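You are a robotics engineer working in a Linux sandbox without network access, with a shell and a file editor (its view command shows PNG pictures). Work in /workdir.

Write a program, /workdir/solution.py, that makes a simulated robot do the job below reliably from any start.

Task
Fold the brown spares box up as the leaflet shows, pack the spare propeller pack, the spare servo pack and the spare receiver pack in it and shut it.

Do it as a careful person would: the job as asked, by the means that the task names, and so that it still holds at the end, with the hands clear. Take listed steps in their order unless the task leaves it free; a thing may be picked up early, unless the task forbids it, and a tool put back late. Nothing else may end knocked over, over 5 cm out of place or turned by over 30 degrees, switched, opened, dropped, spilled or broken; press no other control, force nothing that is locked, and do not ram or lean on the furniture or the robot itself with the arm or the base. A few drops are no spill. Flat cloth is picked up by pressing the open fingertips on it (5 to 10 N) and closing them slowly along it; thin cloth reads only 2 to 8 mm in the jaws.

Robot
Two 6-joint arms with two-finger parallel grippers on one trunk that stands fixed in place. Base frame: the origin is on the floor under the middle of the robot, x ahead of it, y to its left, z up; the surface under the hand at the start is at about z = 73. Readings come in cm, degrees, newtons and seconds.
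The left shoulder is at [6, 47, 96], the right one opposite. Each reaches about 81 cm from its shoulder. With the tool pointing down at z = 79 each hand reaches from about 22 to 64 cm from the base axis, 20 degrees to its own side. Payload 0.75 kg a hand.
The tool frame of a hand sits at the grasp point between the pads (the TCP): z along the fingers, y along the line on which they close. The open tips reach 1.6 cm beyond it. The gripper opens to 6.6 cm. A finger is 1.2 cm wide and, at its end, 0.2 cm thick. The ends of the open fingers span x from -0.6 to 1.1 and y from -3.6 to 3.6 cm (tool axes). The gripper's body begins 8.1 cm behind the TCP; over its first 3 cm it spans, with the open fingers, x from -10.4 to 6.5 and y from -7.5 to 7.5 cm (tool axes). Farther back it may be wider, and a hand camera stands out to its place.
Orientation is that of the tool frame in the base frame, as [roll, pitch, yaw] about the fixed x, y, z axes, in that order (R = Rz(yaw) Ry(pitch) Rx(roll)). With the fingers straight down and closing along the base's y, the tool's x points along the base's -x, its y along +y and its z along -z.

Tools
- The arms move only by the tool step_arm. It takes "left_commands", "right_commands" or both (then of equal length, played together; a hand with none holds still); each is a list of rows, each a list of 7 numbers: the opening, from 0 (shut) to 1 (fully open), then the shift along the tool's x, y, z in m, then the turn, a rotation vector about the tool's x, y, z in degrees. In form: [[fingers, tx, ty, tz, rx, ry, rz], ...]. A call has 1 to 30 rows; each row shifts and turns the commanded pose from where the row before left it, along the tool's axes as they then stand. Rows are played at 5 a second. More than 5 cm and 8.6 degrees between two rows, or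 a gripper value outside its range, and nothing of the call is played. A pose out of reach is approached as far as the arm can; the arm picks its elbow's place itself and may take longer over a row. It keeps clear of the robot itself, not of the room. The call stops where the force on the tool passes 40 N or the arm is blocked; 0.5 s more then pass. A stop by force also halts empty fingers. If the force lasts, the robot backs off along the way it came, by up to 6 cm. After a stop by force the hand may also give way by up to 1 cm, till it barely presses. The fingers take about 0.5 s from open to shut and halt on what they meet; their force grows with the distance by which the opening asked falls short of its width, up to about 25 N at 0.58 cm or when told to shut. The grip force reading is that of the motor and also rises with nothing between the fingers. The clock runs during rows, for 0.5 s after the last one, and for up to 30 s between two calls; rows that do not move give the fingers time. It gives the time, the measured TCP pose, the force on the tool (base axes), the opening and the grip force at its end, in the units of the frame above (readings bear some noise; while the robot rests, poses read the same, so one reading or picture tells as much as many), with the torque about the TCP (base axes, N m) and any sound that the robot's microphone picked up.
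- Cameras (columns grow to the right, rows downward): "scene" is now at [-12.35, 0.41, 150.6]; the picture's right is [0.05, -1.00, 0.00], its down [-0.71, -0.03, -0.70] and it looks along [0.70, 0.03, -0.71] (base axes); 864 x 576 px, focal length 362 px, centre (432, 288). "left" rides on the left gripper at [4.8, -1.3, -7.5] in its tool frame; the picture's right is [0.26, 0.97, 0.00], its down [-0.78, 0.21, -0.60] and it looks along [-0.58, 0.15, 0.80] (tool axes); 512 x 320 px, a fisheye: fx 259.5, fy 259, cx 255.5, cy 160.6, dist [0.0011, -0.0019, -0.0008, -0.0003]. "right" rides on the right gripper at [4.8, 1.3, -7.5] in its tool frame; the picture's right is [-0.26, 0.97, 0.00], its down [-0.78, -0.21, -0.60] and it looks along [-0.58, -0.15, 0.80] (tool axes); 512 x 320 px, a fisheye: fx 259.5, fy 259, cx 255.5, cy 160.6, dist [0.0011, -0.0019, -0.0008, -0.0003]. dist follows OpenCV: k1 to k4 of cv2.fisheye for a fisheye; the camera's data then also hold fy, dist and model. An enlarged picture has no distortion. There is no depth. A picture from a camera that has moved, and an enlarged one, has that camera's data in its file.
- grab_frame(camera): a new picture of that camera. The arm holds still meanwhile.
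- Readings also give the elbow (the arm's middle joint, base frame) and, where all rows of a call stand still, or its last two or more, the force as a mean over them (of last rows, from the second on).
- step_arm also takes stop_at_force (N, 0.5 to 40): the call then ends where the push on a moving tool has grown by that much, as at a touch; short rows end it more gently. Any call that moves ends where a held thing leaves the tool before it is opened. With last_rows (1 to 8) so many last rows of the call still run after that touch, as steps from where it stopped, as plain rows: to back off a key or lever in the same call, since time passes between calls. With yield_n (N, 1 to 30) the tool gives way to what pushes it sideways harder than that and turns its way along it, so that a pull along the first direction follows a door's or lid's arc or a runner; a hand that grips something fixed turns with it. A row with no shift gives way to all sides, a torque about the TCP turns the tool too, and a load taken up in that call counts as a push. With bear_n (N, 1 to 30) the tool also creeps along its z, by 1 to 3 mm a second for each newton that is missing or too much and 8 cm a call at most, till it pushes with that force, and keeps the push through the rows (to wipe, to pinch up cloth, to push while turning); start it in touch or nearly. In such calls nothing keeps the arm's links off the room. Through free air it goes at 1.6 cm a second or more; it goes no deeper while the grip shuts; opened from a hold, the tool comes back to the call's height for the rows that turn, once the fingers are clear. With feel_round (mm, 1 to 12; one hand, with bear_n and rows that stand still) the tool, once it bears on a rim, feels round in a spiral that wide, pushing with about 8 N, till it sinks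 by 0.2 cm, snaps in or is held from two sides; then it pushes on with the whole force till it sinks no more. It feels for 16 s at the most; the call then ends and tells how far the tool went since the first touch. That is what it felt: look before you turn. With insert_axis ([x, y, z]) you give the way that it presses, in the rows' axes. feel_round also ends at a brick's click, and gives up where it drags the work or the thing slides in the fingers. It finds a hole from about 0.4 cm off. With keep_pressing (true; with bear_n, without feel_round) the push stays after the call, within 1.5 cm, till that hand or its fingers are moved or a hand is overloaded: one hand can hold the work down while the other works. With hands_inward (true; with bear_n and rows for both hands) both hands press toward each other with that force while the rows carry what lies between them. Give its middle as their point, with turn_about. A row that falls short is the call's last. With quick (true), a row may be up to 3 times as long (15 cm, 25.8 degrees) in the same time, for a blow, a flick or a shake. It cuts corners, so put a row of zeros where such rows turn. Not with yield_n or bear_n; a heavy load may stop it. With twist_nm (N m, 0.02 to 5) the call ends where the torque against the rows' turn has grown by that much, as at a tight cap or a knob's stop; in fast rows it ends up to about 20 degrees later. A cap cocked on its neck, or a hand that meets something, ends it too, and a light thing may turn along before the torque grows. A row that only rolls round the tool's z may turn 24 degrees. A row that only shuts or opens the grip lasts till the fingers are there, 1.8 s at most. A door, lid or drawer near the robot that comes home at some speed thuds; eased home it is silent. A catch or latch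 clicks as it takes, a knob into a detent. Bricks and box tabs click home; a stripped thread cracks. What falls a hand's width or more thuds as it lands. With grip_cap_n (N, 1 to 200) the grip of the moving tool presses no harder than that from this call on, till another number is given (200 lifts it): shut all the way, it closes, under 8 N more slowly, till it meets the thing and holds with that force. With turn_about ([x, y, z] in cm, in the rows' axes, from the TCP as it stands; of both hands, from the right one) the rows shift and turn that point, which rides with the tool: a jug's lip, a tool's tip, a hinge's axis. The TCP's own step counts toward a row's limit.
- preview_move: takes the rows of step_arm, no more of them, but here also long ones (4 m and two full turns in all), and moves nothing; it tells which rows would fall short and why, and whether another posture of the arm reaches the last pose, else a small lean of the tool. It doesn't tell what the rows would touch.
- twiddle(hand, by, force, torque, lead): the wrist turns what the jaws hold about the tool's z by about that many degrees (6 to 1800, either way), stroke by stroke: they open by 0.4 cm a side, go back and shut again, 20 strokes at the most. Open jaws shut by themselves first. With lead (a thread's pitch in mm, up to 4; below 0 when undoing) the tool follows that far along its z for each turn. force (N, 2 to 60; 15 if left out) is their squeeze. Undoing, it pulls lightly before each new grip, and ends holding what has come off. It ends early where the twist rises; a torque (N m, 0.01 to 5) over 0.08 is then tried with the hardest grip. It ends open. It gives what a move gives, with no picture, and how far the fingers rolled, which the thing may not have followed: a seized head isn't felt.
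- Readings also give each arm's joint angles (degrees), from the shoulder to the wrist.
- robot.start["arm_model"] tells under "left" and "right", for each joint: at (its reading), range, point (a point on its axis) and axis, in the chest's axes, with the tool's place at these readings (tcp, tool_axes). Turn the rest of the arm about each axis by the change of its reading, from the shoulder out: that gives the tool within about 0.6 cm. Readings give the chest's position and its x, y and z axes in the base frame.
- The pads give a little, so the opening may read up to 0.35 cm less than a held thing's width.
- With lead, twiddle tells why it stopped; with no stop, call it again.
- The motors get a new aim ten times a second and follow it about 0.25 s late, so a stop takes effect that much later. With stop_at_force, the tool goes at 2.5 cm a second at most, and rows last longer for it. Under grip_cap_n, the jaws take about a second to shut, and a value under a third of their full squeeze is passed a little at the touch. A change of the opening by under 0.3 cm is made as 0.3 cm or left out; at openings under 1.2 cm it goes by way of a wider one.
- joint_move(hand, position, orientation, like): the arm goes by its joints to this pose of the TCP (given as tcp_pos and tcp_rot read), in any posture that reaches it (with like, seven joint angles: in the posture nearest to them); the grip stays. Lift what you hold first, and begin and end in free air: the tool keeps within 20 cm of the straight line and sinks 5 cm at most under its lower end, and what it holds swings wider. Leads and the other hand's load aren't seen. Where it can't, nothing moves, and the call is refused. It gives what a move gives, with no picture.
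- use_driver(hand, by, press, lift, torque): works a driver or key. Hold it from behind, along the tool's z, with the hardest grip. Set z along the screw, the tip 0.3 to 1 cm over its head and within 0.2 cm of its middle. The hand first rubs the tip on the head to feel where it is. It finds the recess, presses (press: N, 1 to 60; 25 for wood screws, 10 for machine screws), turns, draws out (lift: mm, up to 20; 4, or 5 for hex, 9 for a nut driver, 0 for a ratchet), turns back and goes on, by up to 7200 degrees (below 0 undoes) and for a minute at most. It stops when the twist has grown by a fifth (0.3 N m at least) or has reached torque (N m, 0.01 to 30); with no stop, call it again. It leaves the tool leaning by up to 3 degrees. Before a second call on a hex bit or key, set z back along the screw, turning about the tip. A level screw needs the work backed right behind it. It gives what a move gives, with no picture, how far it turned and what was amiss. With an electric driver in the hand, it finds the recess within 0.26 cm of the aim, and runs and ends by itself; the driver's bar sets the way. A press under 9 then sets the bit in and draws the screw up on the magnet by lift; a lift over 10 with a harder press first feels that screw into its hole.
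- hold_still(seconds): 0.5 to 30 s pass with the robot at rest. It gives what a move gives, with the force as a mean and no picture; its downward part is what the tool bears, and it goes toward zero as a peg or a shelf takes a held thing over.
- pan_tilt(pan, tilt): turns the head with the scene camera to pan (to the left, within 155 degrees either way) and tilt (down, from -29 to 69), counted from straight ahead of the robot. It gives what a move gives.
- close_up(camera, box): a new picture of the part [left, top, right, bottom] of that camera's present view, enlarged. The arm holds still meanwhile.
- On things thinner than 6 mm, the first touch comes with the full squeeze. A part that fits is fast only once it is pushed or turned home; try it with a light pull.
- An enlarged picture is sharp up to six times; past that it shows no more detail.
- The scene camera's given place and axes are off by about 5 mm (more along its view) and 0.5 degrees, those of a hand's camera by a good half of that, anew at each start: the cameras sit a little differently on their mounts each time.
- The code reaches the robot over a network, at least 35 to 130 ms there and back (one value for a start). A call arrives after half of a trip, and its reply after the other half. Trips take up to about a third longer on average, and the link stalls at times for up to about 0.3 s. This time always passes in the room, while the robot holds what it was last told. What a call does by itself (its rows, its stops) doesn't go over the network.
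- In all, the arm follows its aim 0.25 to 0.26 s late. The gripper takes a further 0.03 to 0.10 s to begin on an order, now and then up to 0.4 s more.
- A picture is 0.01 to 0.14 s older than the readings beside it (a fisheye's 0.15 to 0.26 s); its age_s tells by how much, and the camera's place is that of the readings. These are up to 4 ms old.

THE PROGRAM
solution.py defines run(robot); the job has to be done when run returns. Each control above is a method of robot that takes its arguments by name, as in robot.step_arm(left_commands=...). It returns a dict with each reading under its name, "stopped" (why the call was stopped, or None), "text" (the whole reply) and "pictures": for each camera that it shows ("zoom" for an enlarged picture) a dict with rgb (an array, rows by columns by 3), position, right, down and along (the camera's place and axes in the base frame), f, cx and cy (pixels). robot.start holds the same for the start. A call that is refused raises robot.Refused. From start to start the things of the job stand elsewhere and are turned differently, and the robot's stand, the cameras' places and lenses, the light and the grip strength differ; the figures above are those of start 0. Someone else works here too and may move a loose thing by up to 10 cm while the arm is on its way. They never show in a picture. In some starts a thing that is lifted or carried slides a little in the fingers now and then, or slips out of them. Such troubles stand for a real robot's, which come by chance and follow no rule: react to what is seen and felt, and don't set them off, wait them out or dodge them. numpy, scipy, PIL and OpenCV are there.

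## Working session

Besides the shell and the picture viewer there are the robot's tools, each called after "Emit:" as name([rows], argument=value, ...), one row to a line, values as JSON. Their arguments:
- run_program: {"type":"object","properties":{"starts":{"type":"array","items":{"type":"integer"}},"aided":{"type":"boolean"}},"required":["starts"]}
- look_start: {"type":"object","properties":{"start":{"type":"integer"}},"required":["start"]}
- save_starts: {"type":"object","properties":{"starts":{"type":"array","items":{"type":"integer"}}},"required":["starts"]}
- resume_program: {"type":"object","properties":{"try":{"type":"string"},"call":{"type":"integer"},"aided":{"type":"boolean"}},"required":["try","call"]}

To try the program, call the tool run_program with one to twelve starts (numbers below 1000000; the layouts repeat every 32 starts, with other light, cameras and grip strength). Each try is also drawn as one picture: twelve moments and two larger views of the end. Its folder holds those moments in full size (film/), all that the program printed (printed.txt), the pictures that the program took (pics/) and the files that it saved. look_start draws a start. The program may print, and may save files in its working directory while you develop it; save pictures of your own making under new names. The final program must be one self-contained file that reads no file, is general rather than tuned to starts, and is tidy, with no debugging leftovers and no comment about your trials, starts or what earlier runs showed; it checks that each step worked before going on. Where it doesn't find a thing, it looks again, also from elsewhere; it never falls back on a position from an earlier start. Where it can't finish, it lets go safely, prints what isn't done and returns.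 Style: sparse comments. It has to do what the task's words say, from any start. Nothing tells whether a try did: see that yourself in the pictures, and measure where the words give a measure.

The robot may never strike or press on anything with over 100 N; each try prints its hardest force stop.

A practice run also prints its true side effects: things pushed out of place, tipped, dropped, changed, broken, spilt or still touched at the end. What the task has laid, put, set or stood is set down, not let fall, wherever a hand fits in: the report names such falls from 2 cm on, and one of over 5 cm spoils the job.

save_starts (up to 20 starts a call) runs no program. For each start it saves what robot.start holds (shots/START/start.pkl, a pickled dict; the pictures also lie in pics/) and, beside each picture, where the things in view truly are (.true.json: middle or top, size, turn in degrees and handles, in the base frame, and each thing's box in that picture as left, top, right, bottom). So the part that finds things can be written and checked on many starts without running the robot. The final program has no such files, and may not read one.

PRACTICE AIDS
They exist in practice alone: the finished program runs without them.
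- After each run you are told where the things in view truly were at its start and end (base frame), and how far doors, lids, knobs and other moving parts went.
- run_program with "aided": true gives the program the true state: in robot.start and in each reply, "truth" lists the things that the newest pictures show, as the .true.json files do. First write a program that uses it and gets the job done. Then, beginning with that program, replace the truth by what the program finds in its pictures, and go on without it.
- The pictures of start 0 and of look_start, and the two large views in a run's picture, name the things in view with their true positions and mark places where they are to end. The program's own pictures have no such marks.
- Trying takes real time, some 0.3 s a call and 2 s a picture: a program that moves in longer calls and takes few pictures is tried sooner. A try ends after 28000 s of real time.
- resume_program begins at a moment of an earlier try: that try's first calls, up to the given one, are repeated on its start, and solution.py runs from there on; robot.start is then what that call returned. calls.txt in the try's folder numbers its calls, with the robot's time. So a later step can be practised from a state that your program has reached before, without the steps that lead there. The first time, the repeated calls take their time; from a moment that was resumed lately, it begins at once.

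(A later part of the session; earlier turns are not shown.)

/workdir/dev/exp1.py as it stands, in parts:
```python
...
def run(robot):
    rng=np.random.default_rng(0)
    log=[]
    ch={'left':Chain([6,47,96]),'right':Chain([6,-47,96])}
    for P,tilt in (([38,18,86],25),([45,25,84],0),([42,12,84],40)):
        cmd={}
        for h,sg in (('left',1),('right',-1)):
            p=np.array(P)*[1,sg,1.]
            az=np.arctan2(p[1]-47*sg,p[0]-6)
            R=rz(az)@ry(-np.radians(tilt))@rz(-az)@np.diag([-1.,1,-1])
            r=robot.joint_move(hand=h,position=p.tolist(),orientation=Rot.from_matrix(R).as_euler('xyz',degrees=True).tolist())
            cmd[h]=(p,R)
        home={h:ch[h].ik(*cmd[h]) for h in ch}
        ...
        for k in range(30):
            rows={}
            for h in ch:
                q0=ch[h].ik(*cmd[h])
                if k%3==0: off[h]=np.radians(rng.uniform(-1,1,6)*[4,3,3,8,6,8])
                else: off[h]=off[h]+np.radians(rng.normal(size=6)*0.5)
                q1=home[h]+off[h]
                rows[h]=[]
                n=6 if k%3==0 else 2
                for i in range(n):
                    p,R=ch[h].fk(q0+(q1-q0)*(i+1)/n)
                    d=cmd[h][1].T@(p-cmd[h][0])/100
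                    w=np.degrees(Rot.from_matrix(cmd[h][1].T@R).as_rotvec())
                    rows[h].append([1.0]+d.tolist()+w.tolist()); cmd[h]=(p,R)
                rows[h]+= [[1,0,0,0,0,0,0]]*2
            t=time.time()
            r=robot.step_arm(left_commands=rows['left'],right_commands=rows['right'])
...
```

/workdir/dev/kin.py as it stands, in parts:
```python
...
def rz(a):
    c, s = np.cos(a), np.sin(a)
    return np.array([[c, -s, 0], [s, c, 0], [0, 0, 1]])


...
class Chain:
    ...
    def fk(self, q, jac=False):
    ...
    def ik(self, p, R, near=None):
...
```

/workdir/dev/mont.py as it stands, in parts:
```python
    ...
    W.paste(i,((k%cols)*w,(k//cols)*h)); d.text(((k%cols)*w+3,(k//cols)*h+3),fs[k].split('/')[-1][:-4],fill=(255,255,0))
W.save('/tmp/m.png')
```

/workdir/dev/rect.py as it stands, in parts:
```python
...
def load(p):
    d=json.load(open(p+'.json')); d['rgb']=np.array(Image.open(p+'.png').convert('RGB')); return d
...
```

Emit:
run_program(starts=[0])

```text
start 0: the program crashed; ended at 115 s after 68 calls; force stops 0; side effects: none; picture: runs/005_start0/film.png
truly, at the start (base frame, cm): brown spares box middle [49.1, 5.0, 73.1], turned 174.0 degrees; spare propeller pack middle [37.2, -32.2, 73.9], turned 152.0 degrees; brown spares box inside top [49.1, 4.8, 73.3], turned 174.0 degrees; spare servo pack middle [36.1, 38.9, 74.0], turned -114.0 degrees; spare receiver pack middle [63.4, 33.6, 74.0], turned 33.0 degrees; brown spares box right front ear middle [39.4, 17.8, 73.1], turned to -0.0 degrees (shut 90.0, open 0.0); brown spares box right back ear middle [37.0, -5.3, 73.1], turned to 0.0 degrees (shut 90.0, open 0.0); brown spares box right side middle [38.1, 6.2, 73.1], turned to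 0.0 degrees (shut 90.0, open 0.0); brown spares box inner wall middle [50.8, 21.8, 73.1], turned to 0.0 degrees (shut 90.0, open 0.0); brown spares box right lid wing middle [36.7, -16.7, 73.1], turned to 0.0 degrees (shut 90.0, open 0.0); brown spares box wall top middle [50.6, 19.2, 73.1], turned to -0.0 degrees (shut 90.0, open 0.0); brown spares box back wall middle [47.9, -6.5, 73.1], turned to -0.0 degrees (shut 90.0, open 0.0); brown spares box front wall middle [50.3, 16.5, 73.1], turned to -0.0 degrees (shut 90.0, open 0.0); brown spares box lid middle [46.8, -17.4, 73.1], turned to 0.0 degrees (shut 90.0, open 0.0); brown spares box left back ear middle [58.8, -7.5, 73.1], turned to 0.0 degrees (shut 90.0, open 0.0); brown spares box left front ear middle [61.3, 15.5, 73.1], turned to -0.0 degrees (shut 90.0, open 0.0)
truly, at the end (base frame, cm): brown spares box middle [49.1, 5.0, 73.1], turned 174.0 degrees; spare propeller pack middle [37.2, -32.2, 73.9], turned 152.0 degrees; brown spares box inside top [49.1, 4.8, 73.3], turned 174.0 degrees; spare servo pack middle [36.1, 38.9, 74.0], turned -114.0 degrees; spare receiver pack middle [63.4, 33.6, 74.0], turned 33.0 degrees; brown spares box right front ear middle [39.4, 17.8, 73.1], turned to -0.0 degrees (shut 90.0, open 0.0); brown spares box right side middle [38.1, 6.2, 73.1], turned to 0.0 degrees (shut 90.0, open 0.0); brown spares box lid middle [46.8, -17.4, 73.1], turned to 0.0 degrees (shut 90.0, open 0.0); brown spares box right lid wing middle [36.7, -16.7, 73.1], turned to 0.0 degrees (shut 90.0, open 0.0); brown spares box front wall middle [50.3, 16.5, 73.1], turned to -0.0 degrees (shut 90.0, open 0.0); brown spares box back wall middle [47.9, -6.5, 73.1], turned to -0.0 degrees (shut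 90.0, open 0.0); brown spares box wall top middle [50.6, 19.2, 73.1], turned to -0.0 degrees (shut 90.0, open 0.0); brown spares box right back ear middle [37.0, -5.3, 73.1], turned to 0.0 degrees (shut 90.0, open 0.0); brown spares box inner wall middle [50.8, 21.8, 73.1], turned to 0.0 degrees (shut 90.0, open 0.0); brown spares box lid flap middle [45.7, -27.9, 73.1], turned to 0.0 degrees (shut 90.0, open 0.0); brown spares box left lid wing middle [56.7, -18.7, 73.1], turned to 0.0 degrees (shut 90.0, open 0.0)
truly, parts that move: brown spares box right front ear turns from 90 (shut) to 0 (open) degrees: -0 at the start, -0 to -0 on the way, -0 at the end; brown spares box right back ear turns from 90 (shut) to 0 (open) degrees: 0 at the start, 0 to 0 on the way, 0 at the end; brown spares box right side turns from 90 (shut) to 0 (open) degrees: 0 at the start, 0 to 0 on the way, 0 at the end; brown spares box inner wall turns from 90 (shut) to 0 (open) degrees: 0 at the start, 0 to 0 on the way, 0 at the end; brown spares box right lid wing turns from 90 (shut) to 0 (open) degrees: 0 at the start, 0 to 0 on the way, 0 at the end; brown spares box wall top turns from 90 (shut) to 0 (open) degrees: -0 at the start, -0 to -0 on the way, -0 at the end; brown spares box back wall turns from 90 (shut) to 0 (open) degrees: -0 at the start, -0 to -0 on the way, -0 at the end; brown spares box front wall turns from 90 (shut) to 0 (open) degrees: -0 at the start, -0 to -0 on the way, -0 at the end
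Traceback (most recent call last):
  File "solution.py", line 99, in run
    r=robot.step_arm(left_commands=rows['left'],right_commands=rows['right'])
Refused: row 1 steps farther than a row can; nothing moved
```

```bash
cd /workdir; ls runs/005_start0
```

```text
calls.txt
film
film.png
pics
printed.txt
solution.py
```

```bash
cd /workdir; sed -i 's/n=6 if k%3==0 else 2/n=9 if k%3==0 else 2/; s/(\[42,12,84\],40)/([42,15,84],40)/' dev/exp1.py; cat dev/kin.py dev/exp1.py > solution.py
```

```text
(no output)
```

Emit:
run_program(starts=[0])

```text
start 0: the program crashed; ended at 127 s after 68 calls; force stops 0; side effects: none; picture: runs/006_start0/film.png
truly, at the start (base frame, cm): brown spares box middle [49.1, 5.0, 73.1], turned 174.0 degrees; spare propeller pack middle [37.2, -32.2, 73.9], turned 152.0 degrees; brown spares box inside top [49.1, 4.8, 73.3], turned 174.0 degrees; spare servo pack middle [36.1, 38.9, 74.0], turned -114.0 degrees; spare receiver pack middle [63.4, 33.6, 74.0], turned 33.0 degrees; brown spares box right front ear middle [39.4, 17.8, 73.1], turned to -0.0 degrees (shut 90.0, open 0.0); brown spares box right back ear middle [37.0, -5.3, 73.1], turned to 0.0 degrees (shut 90.0, open 0.0); brown spares box right side middle [38.1, 6.2, 73.1], turned to 0.0 degrees (shut 90.0, open 0.0); brown spares box inner wall middle [50.8, 21.8, 73.1], turned to 0.0 degrees (shut 90.0, open 0.0); brown spares box right lid wing middle [36.7, -16.7, 73.1], turned to 0.0 degrees (shut 90.0, open 0.0); brown spares box wall top middle [50.6, 19.2, 73.1], turned to -0.0 degrees (shut 90.0, open 0.0); brown spares box back wall middle [47.9, -6.5, 73.1], turned to -0.0 degrees (shut 90.0, open 0.0); brown spares box front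 wall middle [50.3, 16.5, 73.1], turned to -0.0 degrees (shut 90.0, open 0.0); brown spares box lid middle [46.8, -17.4, 73.1], turned to 0.0 degrees (shut 90.0, open 0.0); brown spares box left back ear middle [58.8, -7.5, 73.1], turned to 0.0 degrees (shut 90.0, open 0.0); brown spares box left front ear middle [61.3, 15.5, 73.1], turned to -0.0 degrees (shut 90.0, open 0.0)
truly, at the end (base frame, cm): brown spares box middle [49.1, 5.0, 73.1], turned 174.0 degrees; spare propeller pack middle [37.2, -32.2, 73.9], turned 152.0 degrees; brown spares box inside top [49.1, 4.8, 73.3], turned 174.0 degrees; spare servo pack middle [36.1, 38.9, 74.0], turned -114.0 degrees; spare receiver pack middle [63.4, 33.6, 74.0], turned 33.0 degrees; brown spares box right front ear middle [39.4, 17.8, 73.1], turned to -0.0 degrees (shut 90.0, open 0.0); brown spares box lid middle [46.8, -17.4, 73.1], turned to 0.0 degrees (shut 90.0, open 0.0); brown spares box right lid wing middle [36.7, -16.7, 73.1], turned to 0.0 degrees (shut 90.0, open 0.0); brown spares box front wall middle [50.3, 16.5, 73.1], turned to -0.0 degrees (shut 90.0, open 0.0); brown spares box wall top middle [50.6, 19.2, 73.1], turned to -0.0 degrees (shut 90.0, open 0.0); brown spares box right side middle [38.1, 6.2, 73.1], turned to 0.0 degrees (shut 90.0, open 0.0); brown spares box inner wall middle [50.8, 21.8, 73.1], turned to 0.0 degrees (shut 90.0, open 0.0); brown spares box lid flap middle [45.7, -27.9, 73.1], turned to 0.0 degrees (shut 90.0, open 0.0); brown spares box back wall middle [47.9, -6.5, 73.1], turned to -0.0 degrees (shut 90.0, open 0.0); brown spares box right back ear middle [37.0, -5.3, 73.1], turned to 0.0 degrees (shut 90.0, open 0.0); brown spares box left lid wing middle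 [56.7, -18.7, 73.1], turned to 0.0 degrees (shut 90.0, open 0.0)
truly, parts that move: brown spares box right front ear turns from 90 (shut) to 0 (open) degrees: -0 at the start, -0 to -0 on the way, -0 at the end; brown spares box right back ear turns from 90 (shut) to 0 (open) degrees: 0 at the start, 0 to 0 on the way, 0 at the end; brown spares box right side turns from 90 (shut) to 0 (open) degrees: 0 at the start, 0 to 0 on the way, 0 at the end; brown spares box inner wall turns from 90 (shut) to 0 (open) degrees: 0 at the start, 0 to 0 on the way, 0 at the end; brown spares box right lid wing turns from 90 (shut) to 0 (open) degrees: 0 at the start, 0 to 0 on the way, 0 at the end; brown spares box wall top turns from 90 (shut) to 0 (open) degrees: -0 at the start, -0 to -0 on the way, -0 at the end; brown spares box back wall turns from 90 (shut) to 0 (open) degrees: -0 at the start, -0 to -0 on the way, -0 at the end; brown spares box front wall turns from 90 (shut) to 0 (open) degrees: -0 at the start, -0 to -0 on the way, -0 at the end
Traceback (most recent call last):
  File "solution.py", line 99, in run
    r=robot.step_arm(left_commands=rows['left'],right_commands=rows['right'])
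Refused: row 1 steps farther than a row can; nothing moved
```

```bash
cd /workdir; ls runs/006_start0; cat > /tmp/t.py <<'E'
import sys; sys.path.insert(0,'dev')
from kin import *
import pickle
import matplotlib; matplotlib.use('Agg'); import matplotlib.pyplot as plt
log=pickle.load(open('runs/006_start0/log.pkl','rb'))
ch={'left':Chain([6,47,96]),'right':Chain([6,-47,96])}
fig,ax=plt.subplots(4,6,figsize=(18,11))
for a,h in enumerate(ch):
    Qc=[];Qm=[];T=[]
    for cmd,r,k in log:
        qc=ch[h].ik(*cmd[h]); qm=ch[h].ik(np.array(r[h+'_tcp_pos']),Rot.from_euler('xyz',r[h+'_tcp_rot'],degrees=True).as_matrix())
        J=ch[h].fk(qm,True)[2]; J[:3]/=100
        T.append(J.T@np.r_[r.get(h+'_mean force',r[h+'_wrist_force']),r[h+'_moment']])
        Qc.append(qc);Qm.append(qm)
    Qc=np.degrees(Qc);Qm=np.degrees(Qm);T=np.array(T)
    for j in range(6):
        ax[2*a,j].scatter(np.clip(np.diff(Qc[:,j]),-5,5),(Qc-Qm)[1:,j],c=np.arange(len(Qc)-1)//31,s=12); ax[2*a,j].grid(); ax[2*a,j].set_title(f'{h} j{j} cmd-meas vs dcmd')
        ax[2*a+1,j].scatter((Qc-Qm)[:,j],T[:,j],c=np.arange(len(Qc))//31,s=12); ax[2*a+1,j].grid()
plt.tight_layout(); plt.savefig('/tmp/m.png',dpi=90)
E
python3 /tmp/t.py
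```

```text
calls.txt
film
film.png
pics
printed.txt
solution.pyTraceback (most recent call last):
  File "/tmp/t.py", line 4, in <module>
    import matplotlib; matplotlib.use('Agg'); import matplotlib.pyplot as plt
    ^^^^^^^^^^^^^^^^^
ModuleNotFoundError: No module named 'matplotlib'
```

```bash
cd /workdir; sed -i 's/(\[42,15,84\],40)/([50,12,84],30)/' dev/exp1.py; cat dev/kin.py dev/exp1.py > solution.py
cat > dev/plot.py <<'E'
import cv2, numpy as np
COL=[(200,0,0),(0,140,0),(0,0,220),(0,150,200),(180,0,180),(120,120,0),(0,0,0),(120,120,120)]
def panel(series,title='',w=300,h=230,line=False,equal=False):
    im=np.full((h,w,3),255,np.uint8)
    X=np.concatenate([np.asarray(s[0],float) for s in series]);Y=np.concatenate([np.asarray(s[1],float) for s in series])
    x0,x1,y0,y1=X.min(),X.max(),Y.min(),Y.max()
    x1+=1e-6;y1+=1e-6
    def ticks(a,b):
        st=10**np.floor(np.log10((b-a)/2)); st*= (5 if (b-a)/st>15 else 2 if (b-a)/st>7 else 1)
        return np.arange(np.ceil(a/st)*st,b,st)
    fx=lambda x:int(35+(x-x0)/(x1-x0)*(w-45)); fy=lambda y:int(h-20-(y-y0)/(y1-y0)*(h-40))
    for t in ticks(x0,x1): cv2.line(im,(fx(t),18),(fx(t),h-18),(220,220,220)); cv2.putText(im,f'{round(t,4):g}',(fx(t)-8,h-5),0,.35,(0,0,0))
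    for t in ticks(y0,y1): cv2.line(im,(33,fy(t)),(w-8,fy(t)),(220,220,220)); cv2.putText(im,f'{round(t,4):g}',(1,fy(t)+3),0,.35,(0,0,0))
    for k,s in enumerate(series):
        pts=[(fx(a),fy(b)) for a,b in zip(s[0],s[1])]
        for p in pts: cv2.circle(im,p,2,COL[k%8],-1)
        if line: cv2.polylines(im,[np.array(pts,np.int32)],False,COL[k%8])
    cv2.putText(im,title,(35,12),0,.42,(0,0,0))
    return im
def grid(rows,path='/tmp/m.png'): cv2.imwrite(path,np.vstack([np.hstack(r) for r in rows]))
E
```

```text
(no output)
```

Emit:
run_program(starts=[0])

```text
start 0: the program ran to its end; ended at 180 s after 96 calls; force stops 0; side effects: none; picture: runs/007_start0/film.png
truly, at the start (base frame, cm): brown spares box middle [49.1, 5.0, 73.1], turned 174.0 degrees; spare propeller pack middle [37.2, -32.2, 73.9], turned 152.0 degrees; brown spares box inside top [49.1, 4.8, 73.3], turned 174.0 degrees; spare servo pack middle [36.1, 38.9, 74.0], turned -114.0 degrees; spare receiver pack middle [63.4, 33.6, 74.0], turned 33.0 degrees; brown spares box right front ear middle [39.4, 17.8, 73.1], turned to -0.0 degrees (shut 90.0, open 0.0); brown spares box right back ear middle [37.0, -5.3, 73.1], turned to 0.0 degrees (shut 90.0, open 0.0); brown spares box right side middle [38.1, 6.2, 73.1], turned to 0.0 degrees (shut 90.0, open 0.0); brown spares box inner wall middle [50.8, 21.8, 73.1], turned to 0.0 degrees (shut 90.0, open 0.0); brown spares box right lid wing middle [36.7, -16.7, 73.1], turned to 0.0 degrees (shut 90.0, open 0.0); brown spares box wall top middle [50.6, 19.2, 73.1], turned to -0.0 degrees (shut 90.0, open 0.0); brown spares box back wall middle [47.9, -6.5, 73.1], turned to -0.0 degrees (shut 90.0, open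 0.0); brown spares box front wall middle [50.3, 16.5, 73.1], turned to -0.0 degrees (shut 90.0, open 0.0); brown spares box lid middle [46.8, -17.4, 73.1], turned to 0.0 degrees (shut 90.0, open 0.0); brown spares box left back ear middle [58.8, -7.5, 73.1], turned to 0.0 degrees (shut 90.0, open 0.0); brown spares box left front ear middle [61.3, 15.5, 73.1], turned to -0.0 degrees (shut 90.0, open 0.0)
truly, at the end (base frame, cm): brown spares box middle [49.1, 5.0, 73.1], turned 174.0 degrees; spare propeller pack middle [37.2, -32.2, 73.9], turned 152.0 degrees; brown spares box inside top [49.1, 4.8, 73.3], turned 174.0 degrees; spare servo pack middle [36.1, 38.9, 74.0], turned -114.0 degrees; spare receiver pack middle [63.4, 33.6, 74.0], turned 33.0 degrees; brown spares box front wall middle [50.3, 16.5, 73.1], turned to -0.0 degrees (shut 90.0, open 0.0); brown spares box wall top middle [50.6, 19.2, 73.1], turned to -0.0 degrees (shut 90.0, open 0.0); brown spares box inner wall middle [50.8, 21.8, 73.1], turned to 0.0 degrees (shut 90.0, open 0.0); brown spares box right front ear middle [39.4, 17.8, 73.1], turned to -0.0 degrees (shut 90.0, open 0.0); brown spares box left front ear middle [61.3, 15.5, 73.1], turned to -0.0 degrees (shut 90.0, open 0.0); brown spares box back wall middle [47.9, -6.5, 73.1], turned to -0.0 degrees (shut 90.0, open 0.0); brown spares box lid middle [46.8, -17.4, 73.1], turned to 0.0 degrees (shut 90.0, open 0.0); brown spares box right side middle [38.1, 6.2, 73.1], turned to 0.0 degrees (shut 90.0, open 0.0); brown spares box left back ear middle [58.8, -7.5, 73.1], turned to 0.0 degrees (shut 90.0, open 0.0); brown spares box left lid wing middle [56.7, -18.7, 73.1], turned to 0.0 degrees (shut 90.0, open 0.0); brown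 spares box left side middle [60.0, 3.9, 73.1], turned to 0.0 degrees (shut 90.0, open 0.0)
truly, parts that move: brown spares box right front ear turns from 90 (shut) to 0 (open) degrees: -0 at the start, -0 to -0 on the way, -0 at the end; brown spares box right back ear turns from 90 (shut) to 0 (open) degrees: 0 at the start, 0 to 0 on the way, 0 at the end; brown spares box right side turns from 90 (shut) to 0 (open) degrees: 0 at the start, 0 to 0 on the way, 0 at the end; brown spares box inner wall turns from 90 (shut) to 0 (open) degrees: 0 at the start, 0 to 0 on the way, 0 at the end; brown spares box right lid wing turns from 90 (shut) to 0 (open) degrees: 0 at the start, 0 to 0 on the way, 0 at the end; brown spares box wall top turns from 90 (shut) to 0 (open) degrees: -0 at the start, -0 to -0 on the way, -0 at the end; brown spares box back wall turns from 90 (shut) to 0 (open) degrees: -0 at the start, -0 to -0 on the way, -0 at the end; brown spares box front wall turns from 90 (shut) to 0 (open) degrees: -0 at the start, -0 to -0 on the way, -0 at the end
```

```bash
cd /workdir; ls runs/007_start0; cat > /tmp/t.py <<'E'
import sys; sys.path.insert(0,'dev')
from kin import *
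import pickle
from plot import *
log=pickle.load(open('runs/007_start0/log.pkl','rb'))
ch={'left':Chain([6,47,96]),'right':Chain([6,-47,96])}
rows=[]
for a,h in enumerate(ch):
    Qc=[];Qm=[];T=[]
    for cmd,r,k in log:
        qc=ch[h].ik(*cmd[h]); qm=ch[h].ik(np.array(r[h+'_tcp_pos']),Rot.from_euler('xyz',r[h+'_tcp_rot'],degrees=True).as_matrix())
        J=ch[h].fk(qm,True)[2]; J[:3]/=100
        T.append(J.T@np.r_[r.get(h+'_mean force',r[h+'_wrist_force']),r[h+'_moment']])
        Qc.append(qc);Qm.append(qm)
    Qc=np.degrees(Qc);Qm=np.degrees(Qm);T=np.array(T)
    D=np.clip(np.diff(Qc,axis=0,prepend=Qc[:1]),-5,5); E=Qc-Qm
    S=[slice(0,31),slice(31,62),slice(62,93)]
    rows.append([panel([(D[s,j],E[s,j]) for s in S],f'{h} j{j} err vs dcmd') for j in range(6)])
    rows.append([panel([(E[s,j],T[s,j]) for s in S],f'{h} j{j} torque vs err') for j in range(6)])
grid(rows)
E
python3 /tmp/t.py
```

```text
calls.txt
film
film.png
log.pkl
pics
printed.txt
solution.py
```

View /tmp/m.png

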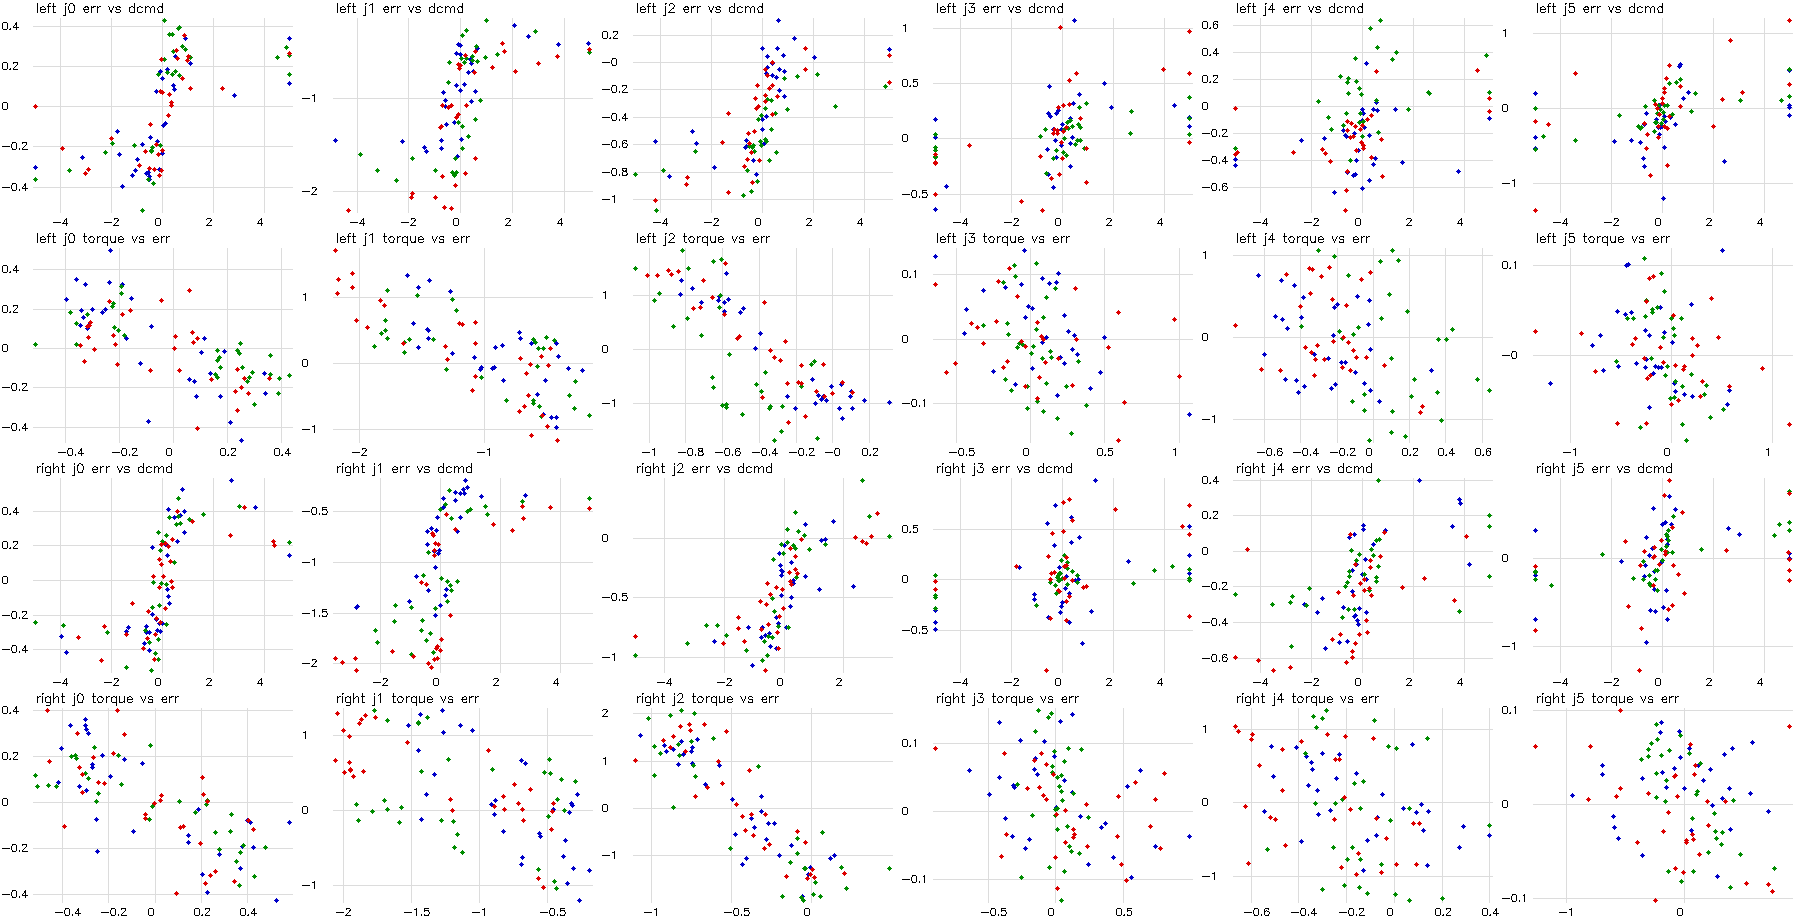

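```bash
cd /workdir; cat > dev/tops.py <<'E'
import pickle, numpy as np, cv2, json
S=2.6
xs=np.arange(90,10,-1/S); ys=np.arange(65,-65,-1/S)
Y,X=np.meshgrid(ys,xs)
out=[]
for i in range(32):
    c=pickle.load(open(f'shots/{i}/start.pkl','rb'))['pictures']['scene']
    v=np.stack([X,Y,73+0*X],-1)-c['position']; z=v@c['along']
    im=cv2.remap(c['rgb'],(c['cx']+c['f']*(v@c['right'])/z).astype('f4'),(c['cy']+c['f']*(v@c['down'])/z).astype('f4'),cv2.INTER_LINEAR)
    im=(255*(im/255.)**0.7).astype('u1')
    for x in (20,30,40,50,60): cv2.line(im,(0,int((90-x)*S)),(8,int((90-x)*S)),(255,255,0)); cv2.circle(im,(int(65*S),int((90-x)*S)),1,(255,0,0),-1)
    cv2.putText(im,str(i),(3,14),0,.5,(255,0,0),2)
    out.append(im)
out+= [out[0]*0]*3
cv2.imwrite('/tmp/m.png',np.vstack([np.hstack(out[k:k+5]) for k in range(0,35,5)])[...,::-1])
E
python3 dev/tops.py
```

```text
(no output)
```

View /tmp/m.png

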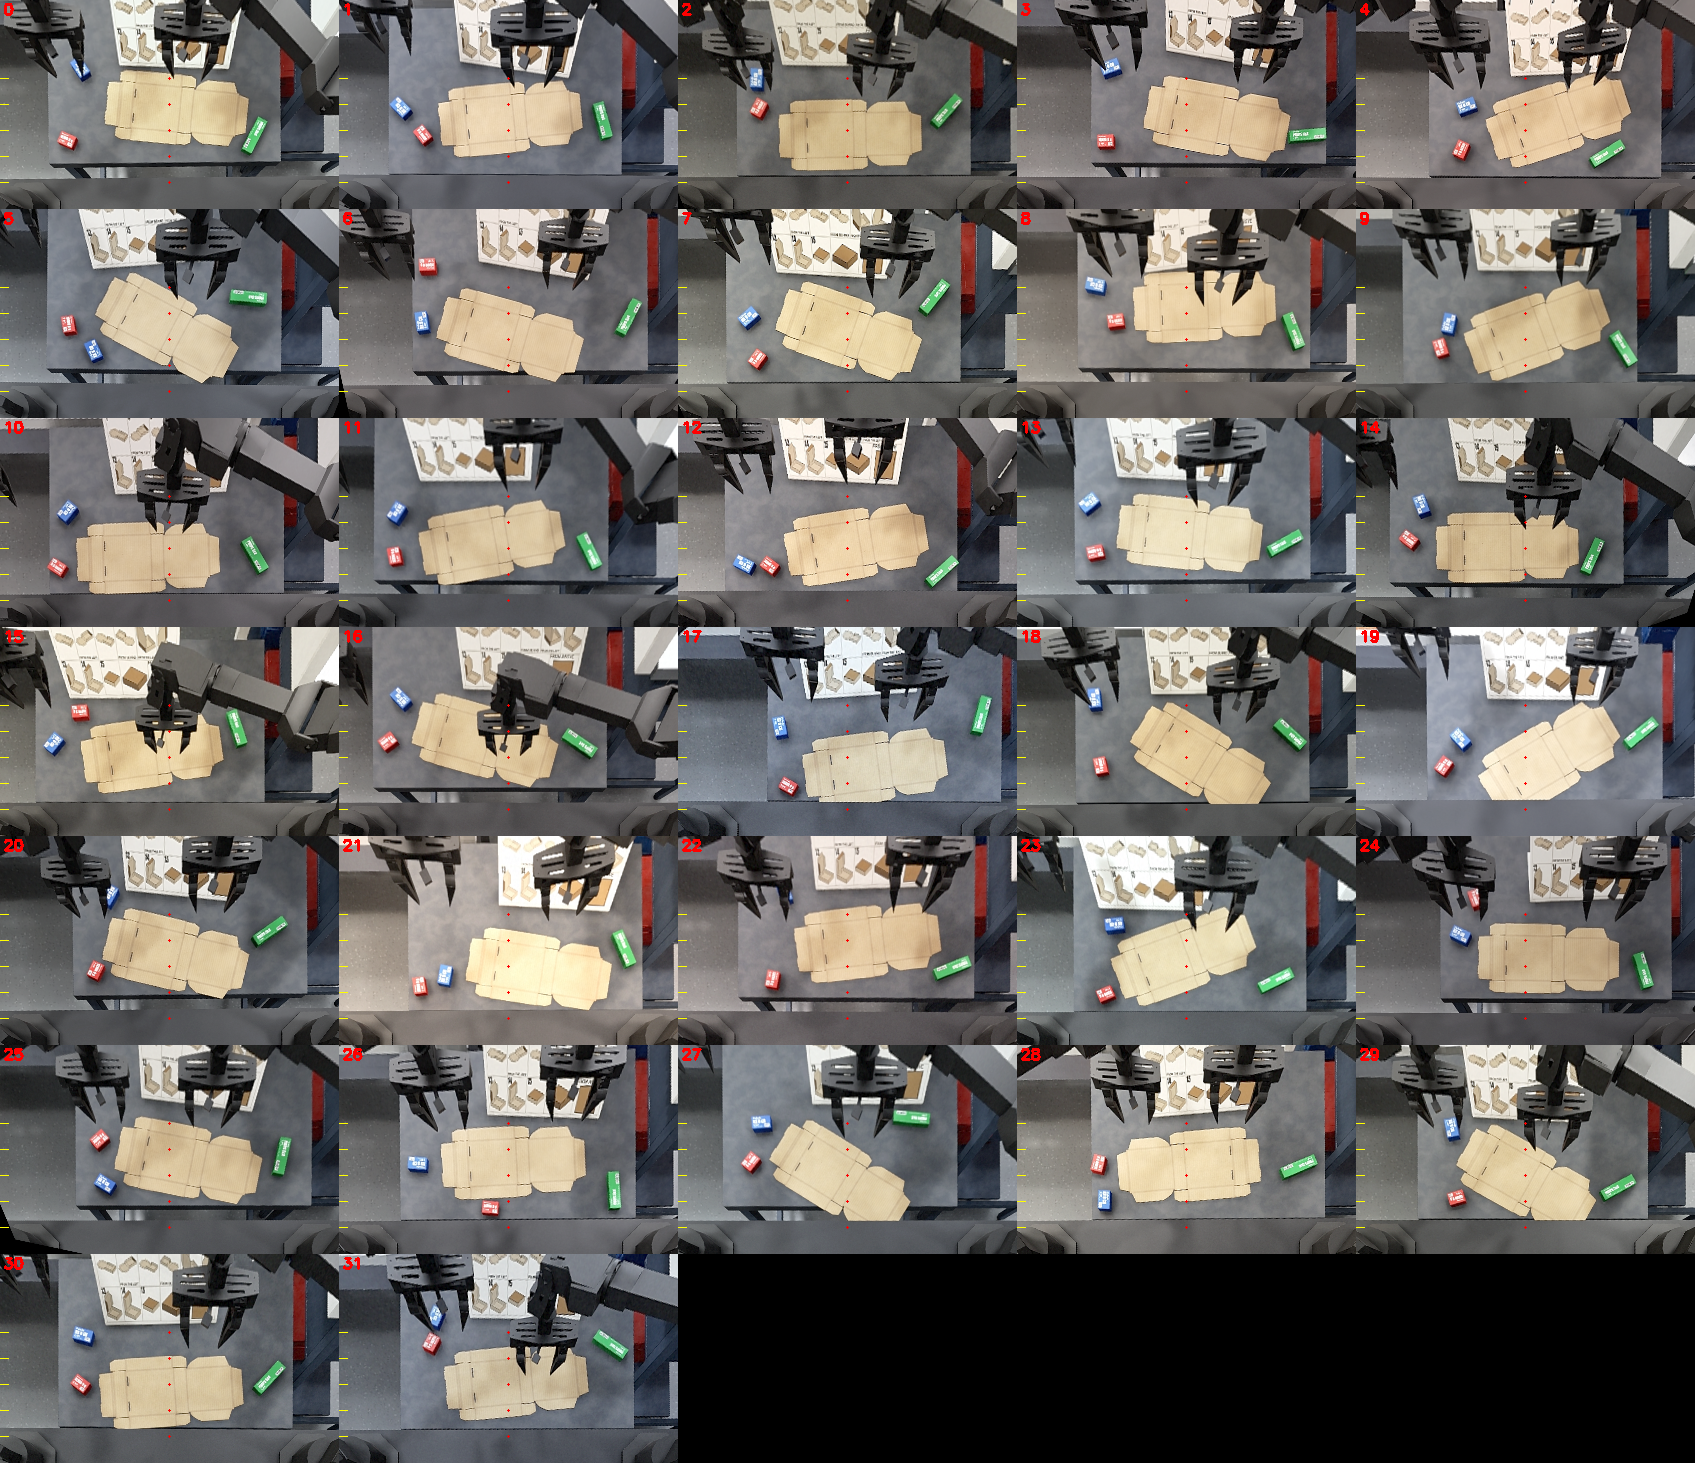

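```bash
cd /workdir; cat > /tmp/t.py <<'E'
import sys; sys.path.insert(0,'dev')
from kin import *
import pickle
log=pickle.load(open('runs/007_start0/log.pkl','rb'))
ch={'left':Chain([6,47,96]),'right':Chain([6,-47,96])}
for h in ch:
    Qc=[];Qm=[];F=[]
    for cmd,r,k in log:
        qc=ch[h].ik(*cmd[h]); qm=ch[h].ik(np.array(r[h+'_tcp_pos']),Rot.from_euler('xyz',r[h+'_tcp_rot'],degrees=True).as_matrix())
        Qc.append(qc);Qm.append(qm)
        p,R,J=ch[h].fk(qm,True)
        # levers of a point mass 8 cm past the wrist
        Jm=J[:3]+np.cross(J[3:].T,-R[:,2]*12).T
        F.append(Jm[2])
    Qc=np.degrees(Qc);Qm=np.degrees(Qm);F=np.array(F)
    D=np.diff(Qm,axis=0,prepend=Qm[:1]); E=Qc-Qm
    for j in range(6):
        m=np.abs(D[:,j])>0.4
        s=np.sign(D[m,j]); f=F[m,j]
        A=np.c_[np.ones(m.sum()),s] if j in(0,5) else np.c_[f,s] if j>1 else np.c_[f,s*np.abs(f)]
        c=np.linalg.lstsq(A,E[m,j],rcond=None)[0]
        print(h,j,m.sum(),np.round(c,4),'res',np.round(np.std(E[m,j]-A@c),3),'lever',np.round([f.min(),f.max()],1))
E
python3 /tmp/t.py
```

```text
left 0 49 [-0.0161  0.2505] res 0.097 lever [0. 0.]
left 1 32 [0.0254 0.0149] res 0.109 lever [-51.6 -36.2]
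left 2 43 [0.0156 0.3129] res 0.196 lever [-29.8 -22.1]
left 3 57 [0.0768 0.078 ] res 0.332 lever [-0.6  0.9]
left 4 55 [0.0726 0.0347] res 0.194 lever [-4.6  0.8]
left 5 53 [-0.1108  0.1224] res 0.429 lever [-0.  0.]
right 0 30 [-0.0017  0.3247] res 0.108 lever [0. 0.]
right 1 30 [0.0245 0.014 ] res 0.087 lever [-51.4 -36.3]
right 2 42 [0.0161 0.3906] res 0.173 lever [-30.2 -22.6]
right 3 51 [-0.0288  0.0633] res 0.372 lever [-0.8  0.6]
right 4 54 [0.0515 0.1461] res 0.227 lever [-4.6  1.5]
right 5 48 [0.0245 0.0845] res 0.383 lever [-0.  0.]
```

```bash
cd /workdir; cat > dev/motion.py <<'E'


TIP = np.array([0.25, 0, 1.6])
STIFF = np.array([43, 200, 200, 10.4, 37, 10.4])
UP = np.array([0, 0, 1.])


def unit(v):
    v = np.asarray(v, float)
    return v / np.linalg.norm(v)


def tool(along, across):
    z = unit(along)
    y = unit(np.asarray(across, float) - z * (z @ across))
    return np.c_[np.cross(y, z), y, z]


def turn_between(A, B):
    return Rot.from_matrix(A.T @ B).as_rotvec()


class Stuck(Exception):
    pass


class Hand:
    def __init__(self, name, side):
        self.name, self.side = name, side
        self.chain = Chain([6, 47 * side, 96])
        self.cmd = self.tip = self.R = self.q = None
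        self.lead, self.force, self.grip = np.zeros(6), np.zeros(3), 1.0
        self.shift, self.twist = np.zeros(3), np.eye(3)

    def joints(self, tip, R):
        Rm = R @ self.twist.T
        return self.chain.ik(tip - self.shift - Rm @ TIP, Rm, self.q)

    def command(self, q, force):
        p, R, J = self.chain.fk(q, True)
        lever = J[2] + np.cross(J[3:].T, -12 * R[:, 2])[:, 2]
        sag = np.radians(lever * [0, 0.025, 0.016, 0.1, 0.06, 0])
        band = np.radians([0.27, 0.0140 * abs(lever[1]), 0.34, 0.12, 0.15, 0.12])
        self.lead = np.clip(self.lead + 4 * (q - self.q), -band, band)
        self.q = q
        Jt = J[:3] + np.cross(J[3:].T, R @ TIP).T
        qc = q + sag + self.lead + Jt.T @ force / 100 / STIFF
        return self.chain.fk(qc)

    def rows(self, path):
        out = []
        for w in path:
            tip, R = np.asarray(w.get('tip', self.tip), float), w.get('R', self.R)
            force, grip = np.asarray(w.get('force', self.force), float), w.get('grip', self.grip)
            t0, R0, f0, g0 = self.tip, self.R, self.force, self.grip
            turn = turn_between(R0, R)
            n = max(np.linalg.norm(tip - t0) * 5 / w.get('speed', 10), np.degrees(np.linalg.norm(turn)) / 6.5,
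                    np.linalg.norm(force - f0) / 3, w.get('rows', 1))
            n = int(np.ceil(n - 1e-6))
            for k in range(1, n + 1):
                s = k / n
                q = self.joints(t0 + (tip - t0) * s, R0 @ Rot.from_rotvec(turn * s).as_matrix())
                if q is None:
                    raise Stuck(f'the {self.name} hand cannot reach {np.round(tip)}')
                p, Rc = self.command(q, f0 + (force - f0) * s)
                step, spin = p - self.cmd[0], turn_between(self.cmd[1], Rc)
                m = int(np.ceil(max(np.linalg.norm(step) / 4.8, np.degrees(np.linalg.norm(spin)) / 8.4, 1e-6)))
                for _ in range(m):
                    out.append([g0 + (grip - g0) * s, *(self.cmd[1].T @ step / m / 100), *np.degrees(spin / m)])
                    self.cmd = (self.cmd[0] + step / m, self.cmd[1] @ Rot.from_rotvec(spin / m).as_matrix())
            self.tip, self.R, self.force, self.grip = tip, R, force, grip
        return out


class Rig:
    def __init__(self, robot):
        self.robot = robot
        self.A, self.B = Hand('left', 1), Hand('right', -1)
        self.read(robot.start)
        for h in (self.A, self.B):
            self.sync(h)

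    def read(self, reply):
        self.last = reply
        for h in (self.A, self.B):
            R = Rot.from_euler('xyz', reply[h.name + '_tcp_rot'], degrees=True).as_matrix()
            h.read = (np.array(reply[h.name + '_tcp_pos'], float), R)
            h.at = h.read[0] + R @ TIP + h.shift
            h.gap = reply[h.name + '_finger_gap']
            h.felt = np.array(reply.get(h.name + '_mean force', reply[h.name + '_wrist_force']), float)

    def sync(self, h):
        h.q = h.chain.ik(*h.read, h.q)
        h.lead, h.force = np.zeros(6), np.zeros(3)
        h.tip, h.R = h.at, h.read[1] @ h.twist
        h.cmd = h.command(h.q, h.force)

    def jump(self, h, tip, R):
        q = h.joints(np.asarray(tip, float), R)
        h.lead, h.force = np.zeros(6), np.zeros(3)
        h.cmd = h.command(q, h.force)
        h.tip, h.R = np.asarray(tip, float), R
        angles = Rot.from_matrix(h.cmd[1]).as_euler('xyz', degrees=True)
        like = np.insert(np.degrees(q) * [-h.side, 1, 1, -h.side, 1, -h.side], 2, 0)
        self.read(self.robot.joint_move(hand=h.name, position=h.cmd[0].tolist(), orientation=angles.tolist(), like=like.tolist()))

    def move(self, a=(), b=(), **extra):
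        rows = {h: h.rows(path) for h, path in ((self.A, a), (self.B, b)) if len(path)}
        n = max(len(r) for r in rows.values())
        for h, r in rows.items():
            r += [[h.grip, 0, 0, 0, 0, 0, 0]] * (n - len(r))
        for k in range(0, n, 30):
            reply = self.robot.step_arm(**{h.name + '_commands': np.array(r[k:k + 30]).tolist() for h, r in rows.items()}, **extra)
            self.read(reply)
            if reply['stopped']:
                print('STOPPED', reply['stopped'])
                for h in rows:
                    self.sync(h)
                return False
        return True
E
cat > dev/dbg.py <<'E'


SHORT = {'right side': 'rs', 'left side': 'ls', 'right front ear': 'rfe', 'left front ear': 'lfe', 'front wall': 'fw', 'wall top': 'top',
         'inner wall': 'iw', 'right back ear': 'rbe', 'left back ear': 'lbe', 'back wall': 'bw', 'lid': 'lid', 'right lid wing': 'rw',
         'left lid wing': 'lw', 'lid flap': 'flap'}
TRUE = {}


def truth(reply):
    t = {x['name']: x for x in reply.get('truth', [])}
    TRUE.update(t)
    s = ' '.join(f"{v}={t['brown spares box ' + k]['now']:.0f}" for k, v in SHORT.items() if 'brown spares box ' + k in t and abs(t['brown spares box ' + k]['now']) > 0.5)
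    b = t.get('brown spares box')
    return (f"box {b['centre']} {b['yaw']} t{b['tilt']} " if b else '') + s


def snap(rig, label, centre=(40, 0, 77), half=19):
    c = rig.robot.start['pictures'].get('scene') if rig.robot.start.get('pictures') else None
    if c is None or 'scene' in TRUE:
        if 'scene' not in TRUE:
            TRUE['scene'] = rig.robot.grab_frame(camera='scene')['pictures']['scene']
        c = TRUE['scene']
    v = np.array(centre) - c['position']
    z = v @ c['along']
    u, w, h = c['cx'] + c['f'] * (v @ c['right']) / z, c['cy'] + c['f'] * (v @ c['down']) / z, half * c['f'] / z
    r = rig.robot.close_up(camera='scene', box=[int(u - 1.5 * h), int(w - h), int(u + 1.5 * h), int(w + h)])
    print(label, truth(r))
    return r


def tell(rig, label):
    print(label, *(f"{n} err{np.round(h.at - h.tip, 2).tolist()} F{np.round(h.felt, 1).tolist()}" for n, h in (('A', rig.A), ('B', rig.B))),
          rig.last.get('sound', ''))


def true_box():
    b = TRUE['brown spares box']
    R = rz(np.radians(b['yaw']))
    c = np.array([*b['centre'][:2], 73.0])
    return (lambda x, y, z=0: c + R @ [x, y, z]), R
E
cat > dev/exp2.py <<'E'


def run(robot):
    rig = Rig(robot); A, B = rig.A, rig.B
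    truth(robot.start)
    P, Rb = true_box()
    ex, ey = Rb[:, 0], Rb[:, 1]
    RB = tool([0.25, 0.5, -1], [-0.9, 0.45, 0])
    rig.jump(B, P(0, 6, 12), RB)
    RA = tool(-ex * 0.58 + ey * 0.25 - UP, [1, 0.2, 0])
    rig.jump(A, P(15.0, -4, 12), RA)
    tell(rig, 'over')
    rig.move([dict(tip=P(15.0, -4, 2), grip=0)], [dict(tip=P(0, 6, 2), grip=0)])
    tell(rig, 'near'); snap(rig, 'near')
    for z in (1.0, 0.5, 0, -0.5):
        rig.move([dict(tip=P(15.0, -4, z), speed=2), dict(rows=2)], [dict(tip=P(0, 6, z + .3), speed=2), dict(rows=2)])
        tell(rig, f'z{z}')
    za, zb = A.at[2] - 73, B.at[2] - 73
    rig.move([dict(tip=P(15.0, -4, za), force=-2 * UP), dict(rows=2)], [dict(tip=P(0, 6, zb), force=-10 * UP), dict(rows=2)])
    tell(rig, 'press'); snap(rig, 'press', P(10, 0, 2), 9)
    rig.move([dict(tip=P(12.8, -4, za), force=-1 * UP - 4 * ex, speed=2), dict(rows=2)])
    tell(rig, 'push'); snap(rig, 'push', P(10, 0, 2), 9)
    x0 = (A.at - P(0, 0)) @ ex
    for a in (10, 25, 45):
        t = np.radians(a)
        rig.move([dict(tip=P(x0 - 4.75 * (1 - np.cos(t)), -4, za + 4.75 * np.sin(t)), force=-4 * (ex * np.cos(t) + UP * np.sin(t)), speed=2), dict(rows=2)])
        tell(rig, f'a{a}'); snap(rig, f'a{a}', P(10, 0, 2), 9)
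    rig.move([dict(force=[0, 0, 0], tip=A.at + ex * 3, speed=4)])
    snap(rig, 'free', P(10, 0, 2), 9)
    robot.hold_still(seconds=5)
    snap(rig, 'free5', P(10, 0, 2), 9)
E
cat dev/kin.py dev/motion.py dev/dbg.py dev/exp2.py > solution.py
```

```text
(no output)
```

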